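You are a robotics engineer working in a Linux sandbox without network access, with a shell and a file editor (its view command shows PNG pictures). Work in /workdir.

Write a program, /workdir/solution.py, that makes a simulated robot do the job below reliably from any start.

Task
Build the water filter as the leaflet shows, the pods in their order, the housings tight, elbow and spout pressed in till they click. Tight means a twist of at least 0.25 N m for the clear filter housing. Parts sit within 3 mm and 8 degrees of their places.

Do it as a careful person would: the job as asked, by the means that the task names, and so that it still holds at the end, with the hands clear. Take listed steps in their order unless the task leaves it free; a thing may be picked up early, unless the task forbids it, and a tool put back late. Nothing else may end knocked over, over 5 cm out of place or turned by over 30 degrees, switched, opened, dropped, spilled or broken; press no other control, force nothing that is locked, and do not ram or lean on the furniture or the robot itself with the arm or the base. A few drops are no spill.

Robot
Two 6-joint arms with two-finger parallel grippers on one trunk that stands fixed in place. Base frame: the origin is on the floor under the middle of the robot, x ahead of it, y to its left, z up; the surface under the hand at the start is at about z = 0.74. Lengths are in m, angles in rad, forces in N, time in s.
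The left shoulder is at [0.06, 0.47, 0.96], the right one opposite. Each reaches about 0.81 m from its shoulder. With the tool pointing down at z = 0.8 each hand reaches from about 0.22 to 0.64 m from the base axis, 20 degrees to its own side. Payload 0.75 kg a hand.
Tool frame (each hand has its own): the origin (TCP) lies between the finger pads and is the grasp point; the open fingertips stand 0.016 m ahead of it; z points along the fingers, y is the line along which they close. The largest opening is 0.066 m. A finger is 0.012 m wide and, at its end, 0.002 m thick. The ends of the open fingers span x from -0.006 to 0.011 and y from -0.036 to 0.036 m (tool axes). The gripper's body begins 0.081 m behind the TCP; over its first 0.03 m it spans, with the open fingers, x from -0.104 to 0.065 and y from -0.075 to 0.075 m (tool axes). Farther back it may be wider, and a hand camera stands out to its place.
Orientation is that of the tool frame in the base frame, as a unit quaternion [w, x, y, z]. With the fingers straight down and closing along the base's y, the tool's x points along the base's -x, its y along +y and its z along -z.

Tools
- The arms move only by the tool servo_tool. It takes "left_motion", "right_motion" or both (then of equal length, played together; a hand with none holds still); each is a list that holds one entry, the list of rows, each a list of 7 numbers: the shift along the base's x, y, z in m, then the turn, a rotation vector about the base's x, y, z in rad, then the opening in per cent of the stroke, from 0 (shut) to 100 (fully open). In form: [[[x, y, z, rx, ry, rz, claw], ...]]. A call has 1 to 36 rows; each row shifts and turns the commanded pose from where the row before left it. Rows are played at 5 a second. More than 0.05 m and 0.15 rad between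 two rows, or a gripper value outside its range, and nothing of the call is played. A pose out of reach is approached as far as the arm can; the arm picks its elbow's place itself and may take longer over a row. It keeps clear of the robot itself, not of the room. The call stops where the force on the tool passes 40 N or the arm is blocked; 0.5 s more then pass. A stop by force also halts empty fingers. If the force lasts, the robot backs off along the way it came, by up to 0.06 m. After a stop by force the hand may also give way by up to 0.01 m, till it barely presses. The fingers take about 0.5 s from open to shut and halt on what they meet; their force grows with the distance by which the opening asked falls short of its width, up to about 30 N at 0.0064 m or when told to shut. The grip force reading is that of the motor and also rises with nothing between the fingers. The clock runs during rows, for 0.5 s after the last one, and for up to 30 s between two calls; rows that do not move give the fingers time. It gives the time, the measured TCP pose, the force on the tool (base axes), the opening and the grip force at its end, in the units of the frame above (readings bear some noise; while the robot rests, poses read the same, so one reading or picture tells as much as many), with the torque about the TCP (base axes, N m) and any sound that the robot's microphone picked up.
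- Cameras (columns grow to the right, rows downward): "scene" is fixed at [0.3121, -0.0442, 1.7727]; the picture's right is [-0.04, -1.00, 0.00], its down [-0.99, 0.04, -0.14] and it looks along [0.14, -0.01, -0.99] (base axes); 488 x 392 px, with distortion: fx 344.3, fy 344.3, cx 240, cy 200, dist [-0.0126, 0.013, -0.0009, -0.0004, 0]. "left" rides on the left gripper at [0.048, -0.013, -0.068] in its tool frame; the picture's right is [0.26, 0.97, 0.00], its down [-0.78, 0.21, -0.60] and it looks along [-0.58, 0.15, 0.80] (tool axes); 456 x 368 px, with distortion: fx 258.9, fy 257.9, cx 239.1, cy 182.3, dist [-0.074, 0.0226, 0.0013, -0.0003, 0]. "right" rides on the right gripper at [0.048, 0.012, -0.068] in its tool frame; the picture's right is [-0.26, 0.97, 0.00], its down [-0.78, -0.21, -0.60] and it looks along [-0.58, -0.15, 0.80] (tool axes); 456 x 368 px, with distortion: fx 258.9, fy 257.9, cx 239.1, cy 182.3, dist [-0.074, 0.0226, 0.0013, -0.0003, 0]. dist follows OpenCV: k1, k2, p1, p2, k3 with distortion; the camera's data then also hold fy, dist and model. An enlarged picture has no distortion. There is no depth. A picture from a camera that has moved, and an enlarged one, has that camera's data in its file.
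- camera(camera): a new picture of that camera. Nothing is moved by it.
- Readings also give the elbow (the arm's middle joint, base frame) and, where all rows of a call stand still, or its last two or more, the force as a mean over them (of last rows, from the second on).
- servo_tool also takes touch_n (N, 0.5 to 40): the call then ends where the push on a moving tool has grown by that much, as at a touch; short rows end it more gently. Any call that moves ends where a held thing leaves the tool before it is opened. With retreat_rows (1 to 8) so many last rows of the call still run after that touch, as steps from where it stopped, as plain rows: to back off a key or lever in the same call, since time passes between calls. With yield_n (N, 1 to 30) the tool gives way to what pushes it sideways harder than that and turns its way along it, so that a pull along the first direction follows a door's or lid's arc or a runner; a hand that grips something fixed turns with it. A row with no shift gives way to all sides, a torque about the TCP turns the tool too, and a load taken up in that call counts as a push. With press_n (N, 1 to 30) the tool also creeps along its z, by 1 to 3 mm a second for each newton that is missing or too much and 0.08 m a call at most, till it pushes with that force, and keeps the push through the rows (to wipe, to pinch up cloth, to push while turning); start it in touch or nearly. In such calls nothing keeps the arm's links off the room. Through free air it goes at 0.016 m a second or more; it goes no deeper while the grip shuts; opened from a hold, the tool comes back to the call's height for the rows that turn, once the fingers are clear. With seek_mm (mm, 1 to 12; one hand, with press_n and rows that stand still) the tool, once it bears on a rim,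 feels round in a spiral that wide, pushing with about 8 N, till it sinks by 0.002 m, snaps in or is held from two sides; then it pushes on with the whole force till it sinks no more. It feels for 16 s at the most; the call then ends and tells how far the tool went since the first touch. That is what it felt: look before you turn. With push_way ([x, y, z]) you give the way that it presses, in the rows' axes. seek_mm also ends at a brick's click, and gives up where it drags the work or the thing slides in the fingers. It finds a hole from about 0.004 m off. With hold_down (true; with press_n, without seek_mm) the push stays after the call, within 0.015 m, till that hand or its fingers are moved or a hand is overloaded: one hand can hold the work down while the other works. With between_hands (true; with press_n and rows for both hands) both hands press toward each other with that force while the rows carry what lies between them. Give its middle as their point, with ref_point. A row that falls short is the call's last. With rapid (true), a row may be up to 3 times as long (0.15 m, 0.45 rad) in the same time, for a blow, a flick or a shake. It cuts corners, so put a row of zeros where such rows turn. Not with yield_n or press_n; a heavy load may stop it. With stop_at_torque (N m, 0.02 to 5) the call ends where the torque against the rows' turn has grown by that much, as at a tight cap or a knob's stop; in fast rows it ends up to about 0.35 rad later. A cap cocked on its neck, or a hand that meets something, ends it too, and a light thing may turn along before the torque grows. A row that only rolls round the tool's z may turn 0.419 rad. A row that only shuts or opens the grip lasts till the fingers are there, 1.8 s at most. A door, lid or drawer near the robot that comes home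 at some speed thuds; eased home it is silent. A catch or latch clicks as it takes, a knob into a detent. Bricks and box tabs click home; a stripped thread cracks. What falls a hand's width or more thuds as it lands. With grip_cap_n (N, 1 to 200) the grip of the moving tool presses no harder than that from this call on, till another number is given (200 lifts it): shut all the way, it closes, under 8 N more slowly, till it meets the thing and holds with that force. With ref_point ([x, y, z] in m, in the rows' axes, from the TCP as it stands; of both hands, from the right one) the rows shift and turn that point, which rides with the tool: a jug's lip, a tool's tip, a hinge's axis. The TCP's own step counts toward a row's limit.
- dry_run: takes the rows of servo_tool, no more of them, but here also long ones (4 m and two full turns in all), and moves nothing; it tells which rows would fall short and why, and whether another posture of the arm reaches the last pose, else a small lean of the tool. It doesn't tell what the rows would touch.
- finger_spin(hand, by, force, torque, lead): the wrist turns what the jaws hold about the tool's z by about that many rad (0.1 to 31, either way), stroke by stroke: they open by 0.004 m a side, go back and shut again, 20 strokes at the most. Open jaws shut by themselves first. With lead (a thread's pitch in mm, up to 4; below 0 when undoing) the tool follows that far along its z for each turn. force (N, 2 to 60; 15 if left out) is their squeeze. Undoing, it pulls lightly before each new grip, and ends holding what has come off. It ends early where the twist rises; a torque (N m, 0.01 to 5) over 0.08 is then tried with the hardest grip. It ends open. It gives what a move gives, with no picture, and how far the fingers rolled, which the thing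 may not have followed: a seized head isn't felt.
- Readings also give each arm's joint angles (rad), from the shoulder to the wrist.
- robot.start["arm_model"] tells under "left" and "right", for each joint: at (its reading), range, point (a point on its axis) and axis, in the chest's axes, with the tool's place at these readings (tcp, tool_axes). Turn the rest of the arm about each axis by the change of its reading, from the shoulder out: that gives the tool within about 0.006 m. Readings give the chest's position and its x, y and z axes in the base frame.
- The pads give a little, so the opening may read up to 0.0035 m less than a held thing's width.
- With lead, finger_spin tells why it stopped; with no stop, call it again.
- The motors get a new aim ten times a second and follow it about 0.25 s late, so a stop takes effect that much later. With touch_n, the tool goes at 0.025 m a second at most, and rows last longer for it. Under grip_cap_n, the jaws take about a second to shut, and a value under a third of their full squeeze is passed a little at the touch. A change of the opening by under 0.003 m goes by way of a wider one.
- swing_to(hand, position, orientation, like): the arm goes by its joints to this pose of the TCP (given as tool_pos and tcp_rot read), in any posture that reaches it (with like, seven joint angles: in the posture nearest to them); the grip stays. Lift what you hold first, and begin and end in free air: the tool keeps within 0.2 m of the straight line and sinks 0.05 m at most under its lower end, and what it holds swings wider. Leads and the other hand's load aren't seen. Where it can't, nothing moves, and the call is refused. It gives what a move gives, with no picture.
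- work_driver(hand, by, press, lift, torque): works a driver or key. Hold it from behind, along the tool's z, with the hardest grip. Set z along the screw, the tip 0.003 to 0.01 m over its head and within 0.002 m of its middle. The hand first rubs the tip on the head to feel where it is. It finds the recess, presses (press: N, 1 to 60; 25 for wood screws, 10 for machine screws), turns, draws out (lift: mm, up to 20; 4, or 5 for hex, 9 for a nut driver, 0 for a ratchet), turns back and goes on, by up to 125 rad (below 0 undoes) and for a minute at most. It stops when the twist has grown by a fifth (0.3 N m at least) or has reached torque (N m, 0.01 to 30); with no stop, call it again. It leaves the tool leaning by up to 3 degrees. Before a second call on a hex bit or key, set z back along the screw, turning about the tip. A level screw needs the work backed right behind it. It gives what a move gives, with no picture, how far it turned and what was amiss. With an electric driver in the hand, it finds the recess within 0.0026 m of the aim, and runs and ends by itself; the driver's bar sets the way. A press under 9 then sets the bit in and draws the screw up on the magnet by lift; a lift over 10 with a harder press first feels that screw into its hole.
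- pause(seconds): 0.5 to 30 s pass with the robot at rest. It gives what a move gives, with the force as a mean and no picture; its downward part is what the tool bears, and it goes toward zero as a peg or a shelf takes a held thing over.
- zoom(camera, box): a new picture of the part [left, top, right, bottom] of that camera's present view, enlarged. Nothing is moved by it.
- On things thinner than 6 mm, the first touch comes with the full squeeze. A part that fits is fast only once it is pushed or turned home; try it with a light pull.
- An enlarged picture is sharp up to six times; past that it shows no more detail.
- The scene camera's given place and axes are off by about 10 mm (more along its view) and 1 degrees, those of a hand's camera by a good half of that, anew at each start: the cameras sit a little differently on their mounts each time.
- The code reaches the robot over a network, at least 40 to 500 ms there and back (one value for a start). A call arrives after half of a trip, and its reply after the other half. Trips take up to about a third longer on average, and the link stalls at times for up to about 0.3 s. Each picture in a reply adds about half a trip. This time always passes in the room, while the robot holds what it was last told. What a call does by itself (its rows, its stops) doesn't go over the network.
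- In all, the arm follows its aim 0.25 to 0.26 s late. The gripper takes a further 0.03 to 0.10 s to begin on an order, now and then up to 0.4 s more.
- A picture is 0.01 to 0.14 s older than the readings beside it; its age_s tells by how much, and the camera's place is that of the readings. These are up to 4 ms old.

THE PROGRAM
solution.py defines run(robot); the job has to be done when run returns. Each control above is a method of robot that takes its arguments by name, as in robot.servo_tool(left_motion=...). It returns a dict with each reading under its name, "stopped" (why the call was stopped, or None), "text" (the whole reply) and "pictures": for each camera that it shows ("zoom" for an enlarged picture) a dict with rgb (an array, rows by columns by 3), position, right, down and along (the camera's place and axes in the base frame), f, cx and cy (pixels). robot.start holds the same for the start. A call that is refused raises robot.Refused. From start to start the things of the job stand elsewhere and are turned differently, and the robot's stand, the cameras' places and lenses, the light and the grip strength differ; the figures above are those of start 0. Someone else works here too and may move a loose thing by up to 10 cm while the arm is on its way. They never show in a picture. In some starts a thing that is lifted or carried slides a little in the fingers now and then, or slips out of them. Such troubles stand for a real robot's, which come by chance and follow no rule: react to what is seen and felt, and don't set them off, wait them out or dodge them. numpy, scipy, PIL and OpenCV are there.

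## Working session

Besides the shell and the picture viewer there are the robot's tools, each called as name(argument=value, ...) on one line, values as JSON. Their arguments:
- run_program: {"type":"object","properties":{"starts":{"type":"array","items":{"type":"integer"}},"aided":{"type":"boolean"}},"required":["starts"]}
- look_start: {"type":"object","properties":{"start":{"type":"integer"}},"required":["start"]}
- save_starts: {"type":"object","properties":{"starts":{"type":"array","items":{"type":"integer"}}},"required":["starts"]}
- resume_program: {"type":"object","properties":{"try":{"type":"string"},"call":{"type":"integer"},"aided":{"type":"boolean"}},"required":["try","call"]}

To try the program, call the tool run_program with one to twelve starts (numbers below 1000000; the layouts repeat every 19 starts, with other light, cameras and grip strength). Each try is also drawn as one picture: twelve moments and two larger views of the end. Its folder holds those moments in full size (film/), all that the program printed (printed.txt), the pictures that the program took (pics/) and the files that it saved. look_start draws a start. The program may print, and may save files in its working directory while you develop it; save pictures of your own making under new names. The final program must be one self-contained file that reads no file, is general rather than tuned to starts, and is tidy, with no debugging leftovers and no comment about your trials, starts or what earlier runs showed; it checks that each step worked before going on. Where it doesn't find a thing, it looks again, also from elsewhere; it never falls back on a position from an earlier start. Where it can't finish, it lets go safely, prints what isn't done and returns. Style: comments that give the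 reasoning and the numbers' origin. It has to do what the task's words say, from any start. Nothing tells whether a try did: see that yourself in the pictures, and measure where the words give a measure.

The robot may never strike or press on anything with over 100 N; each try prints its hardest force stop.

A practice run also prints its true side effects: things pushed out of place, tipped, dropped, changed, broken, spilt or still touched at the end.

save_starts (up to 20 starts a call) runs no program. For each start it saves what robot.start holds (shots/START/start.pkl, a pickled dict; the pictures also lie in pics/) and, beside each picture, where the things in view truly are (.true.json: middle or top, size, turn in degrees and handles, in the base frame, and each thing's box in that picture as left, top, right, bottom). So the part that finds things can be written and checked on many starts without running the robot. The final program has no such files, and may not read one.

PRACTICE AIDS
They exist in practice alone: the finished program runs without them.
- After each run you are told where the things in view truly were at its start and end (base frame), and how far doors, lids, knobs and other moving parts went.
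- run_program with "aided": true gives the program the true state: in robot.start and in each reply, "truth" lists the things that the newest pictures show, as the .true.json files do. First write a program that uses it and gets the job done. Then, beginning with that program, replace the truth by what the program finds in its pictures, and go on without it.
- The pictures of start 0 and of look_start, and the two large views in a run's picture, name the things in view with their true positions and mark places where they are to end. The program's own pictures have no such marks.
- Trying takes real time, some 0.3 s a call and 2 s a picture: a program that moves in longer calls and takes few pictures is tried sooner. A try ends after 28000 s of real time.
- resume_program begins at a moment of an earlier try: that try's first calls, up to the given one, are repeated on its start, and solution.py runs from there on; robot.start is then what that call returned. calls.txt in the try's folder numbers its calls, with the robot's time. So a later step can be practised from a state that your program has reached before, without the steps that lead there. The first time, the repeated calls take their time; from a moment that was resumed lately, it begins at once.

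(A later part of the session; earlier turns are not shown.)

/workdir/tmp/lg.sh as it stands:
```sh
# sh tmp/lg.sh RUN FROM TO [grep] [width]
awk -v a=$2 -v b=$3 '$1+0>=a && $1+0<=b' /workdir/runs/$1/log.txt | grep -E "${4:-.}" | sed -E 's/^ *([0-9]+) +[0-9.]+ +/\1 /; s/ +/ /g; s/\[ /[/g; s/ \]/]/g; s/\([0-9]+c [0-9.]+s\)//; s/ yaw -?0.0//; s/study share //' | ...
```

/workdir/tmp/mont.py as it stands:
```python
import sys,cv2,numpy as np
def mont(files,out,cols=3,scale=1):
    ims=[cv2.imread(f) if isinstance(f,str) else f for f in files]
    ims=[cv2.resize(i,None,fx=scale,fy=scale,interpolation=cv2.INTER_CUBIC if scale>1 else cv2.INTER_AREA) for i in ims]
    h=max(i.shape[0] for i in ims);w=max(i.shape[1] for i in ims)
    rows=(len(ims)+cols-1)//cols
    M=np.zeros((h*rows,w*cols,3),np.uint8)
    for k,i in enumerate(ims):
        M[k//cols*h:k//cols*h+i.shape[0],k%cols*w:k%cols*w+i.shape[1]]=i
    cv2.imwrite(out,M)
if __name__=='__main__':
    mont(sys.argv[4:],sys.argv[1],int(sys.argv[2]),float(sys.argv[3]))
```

View /workdir/tmp/m.png

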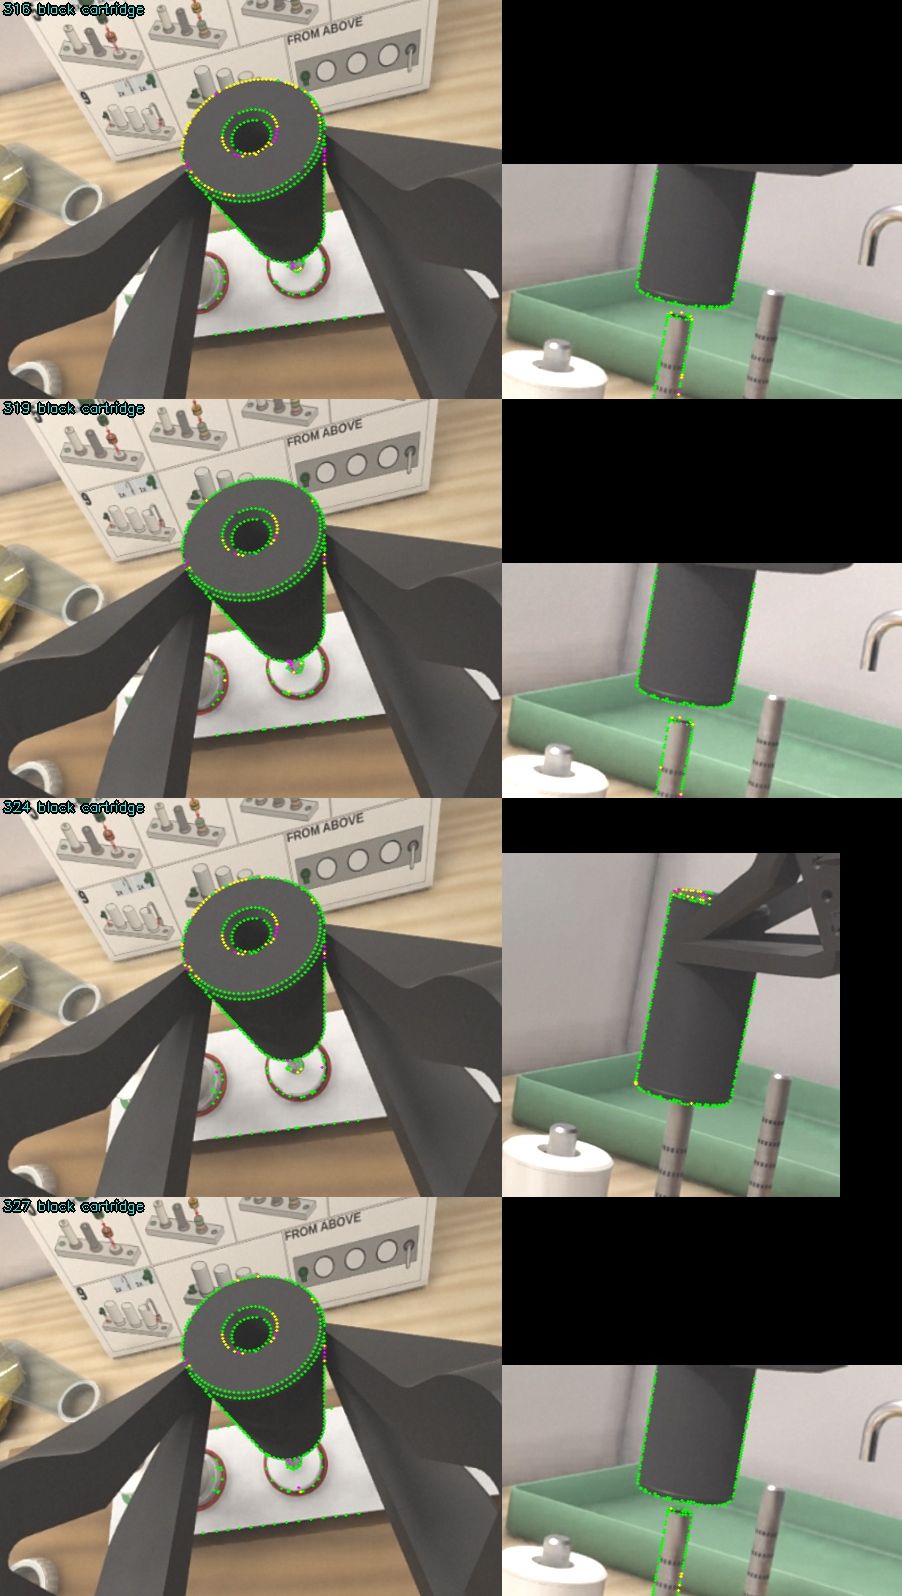

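```bash
cd /workdir; for r in 2 3 8; do grep -E -A3 "advance" runs/026_start$r/log.txt | grep -B1 -E "study.*\| ring.*mouth" | grep -v '^--' | sed -E 's/^ *([0-9]+) +[0-9.]+ +/\1 /; s/ +/ /g; s/\| plate \[[^]]*\]//; s/ foot.*//; s/study share.*tilt/tilt/; s/\([0-9]c.*//' | paste - - ; done; sh tmp/lg.sh 026_start8 555 590 "plan|study|enter|adv" 250 | sed 's/| plate \[[^]]*\]//; s/foot \[[^]]*\]//'; python tmp/mont.py tmp/m.png 2 0.8 runs/026_start3/v/0094.jpg runs/026_start3/v/0100.jpg $(ls runs/026_start8/v/05[67]*.jpg | tail -3|head -2) runs/026_start8/v/0684.jpg runs/026_start8/v/0941.jpg
```

```text
83 advance -> off [ 0. -0.3 0.1] 0.4deg F [0.2 0.2 2.2] 	85 tilt 1.7  | vs mouth [-0.2 0.6 -9.3]
113 advance -> off [ 1. -0.2 0.6] 0.3deg F [-3.1 -2.9 2.1] 	115 tilt 0.4  | vs mouth [ 0.8 -0.5 -7.6]
141 advance -> off [-0.5 0.4 0.1] 0.4deg F [-0.8 -0.5 2.5] 	143 tilt 1.1  | vs mouth [-0.6 0.3 -8.4]
92 advance -> off [ 1.1 -0.8 3.2] 0.5deg F [-0.4 1.4 6.9] 	94 tilt 11.3  | vs mouth [ 0.8 -0.6 -4.8]
122 advance -> off [ 1.2 -1. 8.4] 0.5deg F [-7.5 8. 12. ] 	125 tilt 14.3  | vs mouth [ 2.2 -1.2 -0.9]
134 advance -> off [ 0.8 -0.7 3.1] 0.4deg F [-6.1 5.7 8.4] 	136 tilt 9.9  | vs mouth [ 0.6 -0.3 -4.9]
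174 advance -> off [0.8 0. 2.6] 0.6deg F [-5. 3.4 9.1] 	176 tilt 1.0  | vs mouth [ 0.8 0.3 -5.4]
84 advance -> off [-0.5 0.6 -0.4] 0.3deg F [-7.9 5.6 3.9] 	86 tilt 0.1  | vs mouth [-0.7 0.8 -8.8]
116 advance -> off [-0.6 -0.1 0.8] 0.1deg F [-7.2 -8. 5.7] 	118 tilt 0.5  | vs mouth [-0.4 0. -7.7]
144 advance -> off [0.6 0.1 0.7] 0.1deg F [-4.1 -3.1 8.1] 	146 tilt 7.9  | vs mouth [ 0.2 0.1 -7.6]
173 advance -> off [2.4 0.2 3.1] 0.7deg F [-8.1 -7.7 8.6] 	175 tilt 16.6  | vs mouth [ 1. 1.2 -4.6]
175 entered -> False 	178 tilt 16.6  | vs mouth [-1.2 3.1 10.4]
184 advance -> off [-0.1 2.4 3.5] 0.9deg F [-12.3 -10.3 11.8] 	186 tilt 5.6  | vs mouth [-0.7 1.8 -4.2]
186 entered -> False 	189 tilt 5.4  | vs mouth [-2.7 1.5 0.1]
198 advance -> off [1.3 0.6 3.3] 1.1deg F [-10.4 -9.4 11.1] 	200 tilt 1.2  | vs mouth [ 2.4 -4.2 -6.6]
555 plan -> right c1.2 [cap@[429. 75. 760.] t0 c0.7 hd56 tl30 q[1. 1. 1. -0. 0.6 0.]] [cap@[545. -33. 884.] t0 c0.6 hd39 tl30 q[0.8 0.8 1. -0.1 0.8 0.1]] True 
558 [0.71] | cap d[-0.9 -1.6 -1.5] r0.3 tilt 0.3 TRUE err [-0.8 -2.2 -1.5] tilt 0
561 [0.72] | cap d[-0.7 -1.7 -1.4] r0.3 tilt 0.3 TRUE err [-0.6 -2.3 -1.4] tilt 0
562 advance -> off [-0.3 -1.1 -0.4] 0.3deg F [-6.1 -7.3 1.8] 
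565 [0.53] | cap d[0.2 -0.1 0.5] r0.5 tilt 0.2 TRUE err [-0.5 -2.5 -1.3] tilt 0
568 [0.66 0.34 0.64] | cap d[0.1 0.1 -0.1] r0.3 tilt 0.5 | tube d[-0.5 -0.8 -0.1] r1.0 tilt 1.1  | vs mouth [3.4 -0.8 13.5]  TRUE err [3.2 -0.5 0.2] tilt 0
572 [0.65 0.28 0.66] | cap d[0.2 0.1 -0.2] r0.2 tilt 0.8 | tube d[3.5 -6.8 -0.4] r8.3 tilt 7.6  | vs mouth [-6.4 13.1 8.7]  TRUE err [2.8 -0.6 -0.6] tilt 1
576 [0.69 0.38 0.71] | cap d[0.2 0.2 -0.2] r0.1 tilt 0.2 | tube d[0.4 -0.3 0.5] r0.4 tilt 7.9  | vs mouth [-0.2 -0.2 5.2]  TRUE err [3.1 0. -0.1] tilt 0
578 advance -> off [3.5 3.1 7.6] 1.5deg F [2.1 2. 7.8] 
581 [0.68 0.78] | cap d[-0.6 -0.4 0.5] r0.3 tilt 1.3  | vs mouth [0.7 0.8 1.1]  TRUE err [1.9 -1.1 0.8] tilt 2
581 entered -> False 
584 [0.65 0.31 0.67] | cap d[1. 0.6 -0.8] r0.5 tilt 0.6 | tube d[-0.1 -0.7 1.1] r0.5 tilt 8.3  | vs mouth [-0.2 0.9 6.8]  TRUE err [3.1 -0.2 -0.5] tilt 1
588 [0.67 0.37 0.68] | cap d[-0.2 -0. 0.1] r0.1 tilt 0.6 | tube d[-0.2 -0.1 0.7] r0.3 tilt 8.2  | vs mouth [0.4 0.7 5.2]  TRUE err [3.4 -0.3 -0.1] tilt 1
590 advance -> off [2.7 2.4 7.7] 1.3deg F [2.4 1.1 6.1] 
```

View /workdir/tmp/m.png

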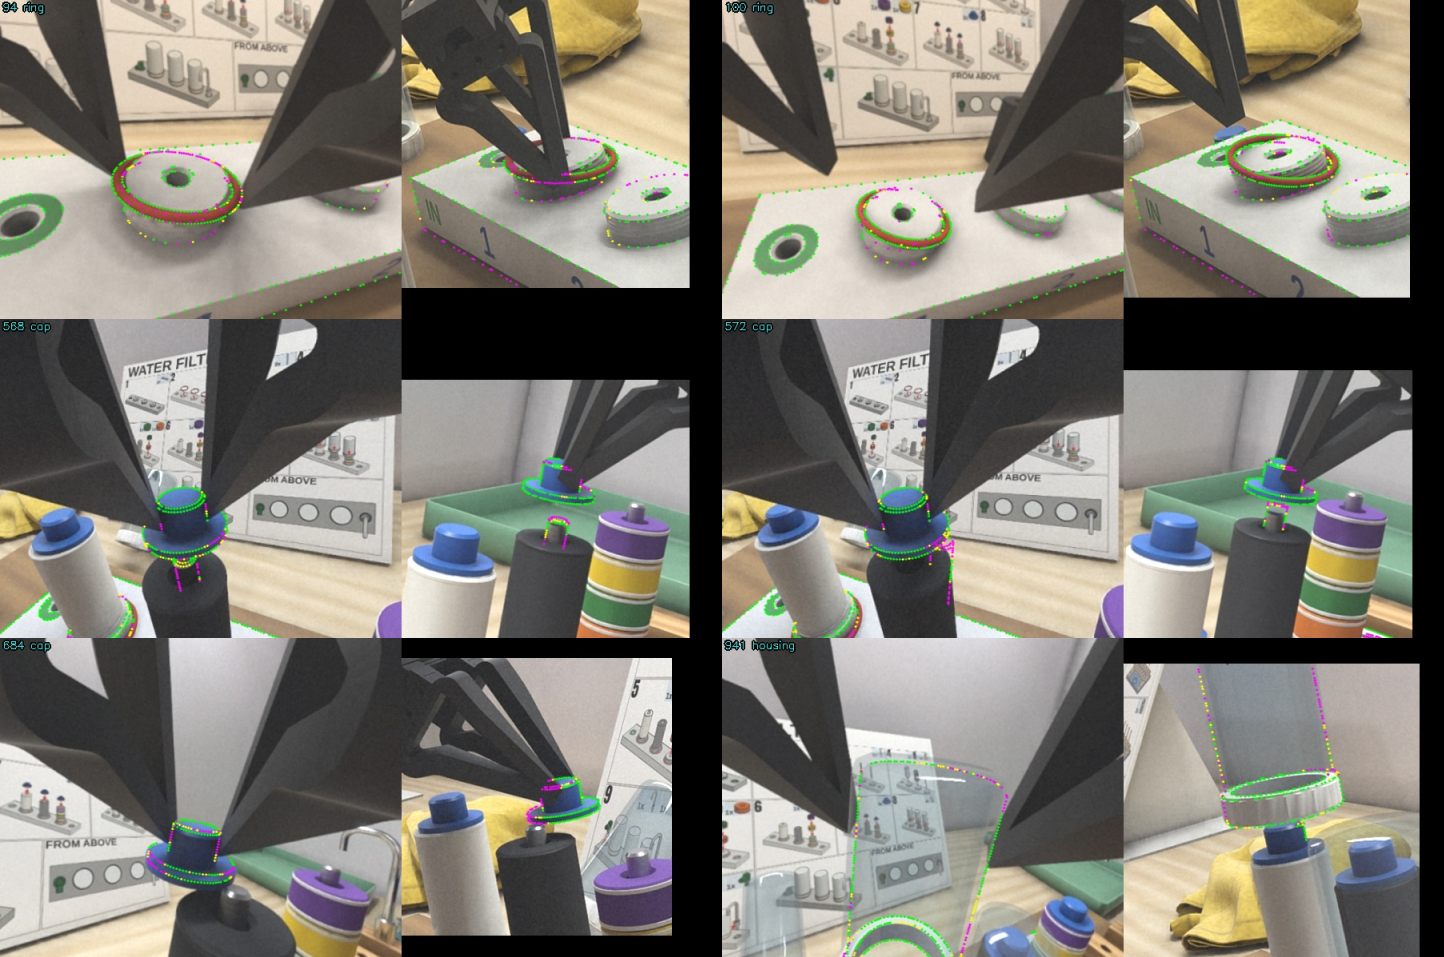

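```bash
cd /workdir; sh tmp/lg.sh 026_start8 777 830 "plan|stroke|study|enter|adv|twist|STOP|grip|settle" 230 | sed 's/| plate \[[^]]*\]//; s/trim.*//; s/housing//g'; sh tmp/lg.sh 026_start8 880 914 "study|twist|STOP" 200| sed 's/| plate \[[^]]*\]//; s/trim.*//; s/housing//g'; sh tmp/lg.sh 026_start8 1001 1018 "plan|study|STOP|grip|adv" 220| sed 's/housing//g'
```

```text
777 plan -> left c3.0 [@[499. 216. 809.] t0 c1.1 hd-94 tl45 q[-0.2 0.6 1.6 -0.9 1. 1.9]] [@[545. -33. 848.] t0 c1.9 hd-51 tl45 q[-0.8 0.9 0.9 -0.1 0.6 0.2]] True 
781 settle -> off [-0.5 -1.6 -1.7] 0.3deg 
782 [0.57] |  d[0.9 2.4 1.3] r1.5 tilt 1.5 TRUE err [-204.3 100.7 13.8] tilt 54
784 settle -> off [0.5 0.7 0.3] 0.3deg 
785 [0.57] |  d[0.6 2.6 1.4] r1.4 tilt 1.4 TRUE err [-204.5 100.9 13.9] tilt 54
786 advance -> off [-0.3 -0.7 -0.7] 0.2deg F [-3.6 0.7 2.7] 
787 grip -> w 55.1 
789 [0.66] |  d[0.9 0. 0.] r0.7 tilt 1.5 TRUE err [-205.9 100.9 38.5] tilt 54
792 [0.54 0.3 0.85] |  d[-0.2 0.4 -0.2] r0.3 tilt 1.3 | tube d[4.2 -0.1 0.6] r4.3 tilt 5.4  | vs mouth [-1.5 -0.1 107.1] foot [-1.5 -0.1 110.8] TRUE err [-153.5 -151.4 163.3] tilt 54
795 settle -> off [-0.2 0.1 0.6] 0.2deg 
797 [0.58 0.68 0.85] |  d[0.1 -0.2 -0.1] r0.1 tilt 0.2 | tube d[1.9 -1.1 0.2] r4.0 tilt 1.5  | vs mouth [7.7 -1.3 97.9] foot [7.7 -1.3 101.6] TRUE err [-145.1 -152.4 154.1] tilt 54
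798 settle -> off [-0.2 -0.6 -1.6] 0.3deg 
800 [0.54 0.79 0.86] |  d[-0.1 0.1 0.1] r0.1 tilt 0.6 | tube d[0.1 -0.3 0.] r0.9 tilt 0.6  | vs mouth [11.6 -5.2 94.8] foot [11.6 -5.1 98.5] TRUE err [-140.5 -155.9 150.9] tilt 54
802 [0.69 0.54] |  d[-0.1 -0.1 0.] r0.1 tilt 0.7  | vs mouth [15.2 -6.3 95.] foot [15.1 -6.3 98.7] TRUE err [-136.7 -156.4 151.1] tilt 54
806 settle -> off [-1. -1.7 0.6] 0.3deg 
808 [0.58 0.58] |  d[-3.7 0. 1.] r3.6 tilt 3.4  | vs mouth [-4.2 -1.1 8.2] foot [-4.2 -1.1 11.9] TRUE err [-153.5 -152.1 64.3] tilt 54
812 settle -> off [-0.2 0.4 1.4] 0.1deg 
814 [0.65 0.6] |  d[-1.4 -2.5 1.2] r2.8 tilt 2.5  | vs mouth [-2.6 -1.2 9.8] foot [-2.6 -1.2 13.5] TRUE err [-153.3 -152.5 66.] tilt 54
815 settle -> off [0.7 -0.2 0.4] 0.3deg 
817 [0.64 0.55] |  d[0.1 -0.2 0.] r0.2 tilt 0.6  | vs mouth [0.8 0.2 7.3] foot [0.8 0.2 11.] TRUE err [-152.6 -149.6 63.5] tilt 54
819 advance -> off [0. -1.1 0.6] 0.3deg F [-12.2 11.1 3.1] 
821 [0.63 0.62] |  d[-0. -0.1 -0.8] r0.0 tilt 0.3  | vs mouth [-0.8 -0.6 -3.3] foot [-0.8 -0.6 0.4] TRUE err [-153.4 -150.8 52.9] tilt 54
821 entered -> True 
822 grip -> w 66.1 
825 [0.6 0.59] |  d[0.4 -0.2 0.8] r0.5 tilt 0.3  | vs mouth [-0.7 -0.9 -3.2] foot [-0.7 -0.9 0.5] TRUE err [-153.8 -151. 53.] tilt 54
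826 stroke -> right c4.3 [@[542. -33. 848.] t0 c1.1 hd90 tl35 q[0.6 1. 0.7 0.5 1.1 -1.1]] [@[542. -33. 848.] t0 c1.4 hd-9 tl35 q[0.9 1. 0.7 -0.6 1.2 1.2]] -1.734 
829 settle -> off [0.2 0.9 0.8] 0.1deg 
830 [0.46] |  d[2.4 -1.3 -1.] r3.0 tilt 2.7 TRUE err [-150. -150.2 51.9] tilt 54
882 twist -> -99 off [-0.2 -0.8 -0.6] 1.0deg Mz 0.10 F [-4.7 -8.8 -0.4] 
885 twist -> 99 off [0.2 -1.8 -0.2] 0.7deg Mz -0.04 F [-9.9 -7.1 0.2] 
888 twist -> -99 off [-0.1 0.5 -0.7] 1.3deg Mz 0.11 F [-5.4 -8.9 -0.7] 
891 twist -> 99 off [0. -1.8 -2.3] 0.3deg Mz -0.07 F [-10. -6.7 -0.1] 
894 twist -> -99 off [-0.4 -1.4 -0.8] 1.1deg Mz 0.13 F [-8. -11. 1.3] 
897 twist -> 98 off [0.5 -1.3 -0.7] 0.7deg Mz -0.07 F [-9.5 -6.7 0.8] 
900 STOP servo_tool stopped in row 23 (right hand): the torque grew by the amount asked; the commanded pose is now the measured one | time_s: 1441.1 left_tool_pos: [0.3187, 0.4232, 0.9994] left_tcp_ro
903 twist -> 93 off [0.8 -0.4 16.6] 1.9deg Mz -0.05 F [-11.5 -6.2 1.1] 
907 STOP servo_tool stopped in row 3 (right hand): the torque grew by the amount asked; the commanded pose is now the measured one | time_s: 1454.3 left_tool_pos: [0.3187, 0.4231, 0.9994] left_tcp_rot
912 [0.5 0.66] |  d[-3.5 3.5 -5.] r2.9 tilt 2.6  | vs mouth [-1.8 2.3 -10.1] foot [-1.7 2.3 -6.4] TRUE err [-152.5 -148.8 46.1] tilt 54
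1005 plan -> left c0.8 [@[475. 246. 809.] t2 c0.5 hd5 tl34 q[-0.7 0.4 1.9 0.9 0.6 -1.5]] [@[547. 57. 848.] t0 c0.2 hd-41 tl35 q[-0.7 0.7 1.2 0. 0.7 0.]] True 
1009 [0.65] |  d[-1.5 -2.4 2.6] r3.7 tilt 2.1 TRUE err [-5.2 -2.1 3.1] tilt 0
1011 [0.65] |  d[-2. -2.7 2.1] r3.9 tilt 2.2 TRUE err [-5.8 -2.4 2.7] tilt 0
1012 advance -> off [-0.3 -1.1 0.5] 0.2deg F [-4.7 3.7 1.5] 
1013 grip -> w 54.5 
1015 [0.7] |  d[1.8 0.7 -0.5] r1.3 tilt 3.0 TRUE err [-5.3 -2.8 0.2] tilt 1
1016 STOP servo_tool stopped in row 8 (left hand): the held thing left the tool; the commanded pose is now the measured one | time_s: 1633.5 left_tool_pos: [0.4716, 0.2438, 1.0181] left_tcp_rot: [0.315, -0.054, 0.946, 0.
```

```bash
cd /workdir; ls runs/026_start8/pics | tail -5; ls runs/026_start8/pics | wc -l; python tmp/mont.py tmp/m.png 2 0.8 runs/026_start8/v/{0792,0808,0830,0912,1011,1015}.jpg; grep "^1016" runs/026_start8/log.txt | cut -c150-500
```

```text
995_zoom.png
997_left.json
997_left.png
998_zoom.json
998_zoom.png
894
 left_tool_pos: [0.4716, 0.2438, 1.0181] left_tcp_rot: [0.315, -0.054, 0.946, 0.046] left_ft_force: [5.9, -3.5, 1.0] left_wrist_torque: [0.07, 0.1, -0.02] left_grip_width: 0.0 left_grasp_force: 23.6 left_joint angles: [0.707, 0.119, 0.0, 1.7, -0.
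ne
```

View /workdir/tmp/m.png

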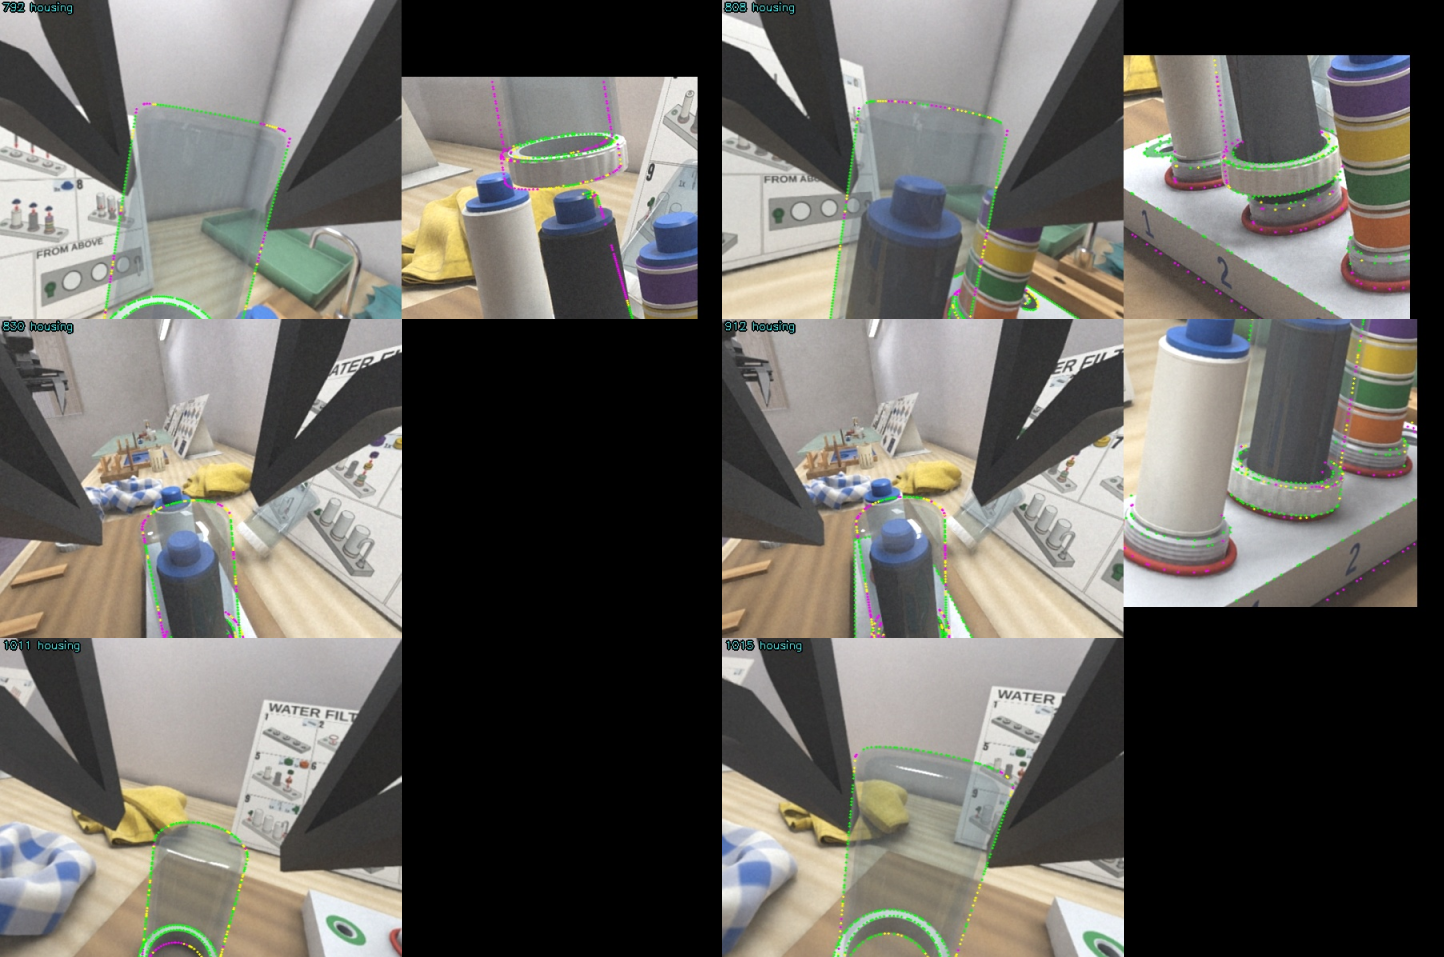

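```bash
cd /workdir && wc -l parts/* exp/dev.py && ls runs | tail -20
```

```text
   107 parts/10_maths.py
   153 parts/20_shapes.py
   108 parts/25_kit.py
   284 parts/30_vision.py
   197 parts/40_arm.py
    66 parts/45_cameras.py
   198 parts/50_world.py
   212 parts/60_planning.py
   274 parts/70_hand.py
   287 parts/80_job.py
   178 exp/dev.py
  2064 total
021_start12
021_start7
021_start8
021_start9
022_start13
022_start14
022_start15
022_start16
022_start17
022_start18
023_start2
024_start2
024_start3
024_start8
025_start2
025_start3
025_start8
026_start2
026_start3
026_start8
```

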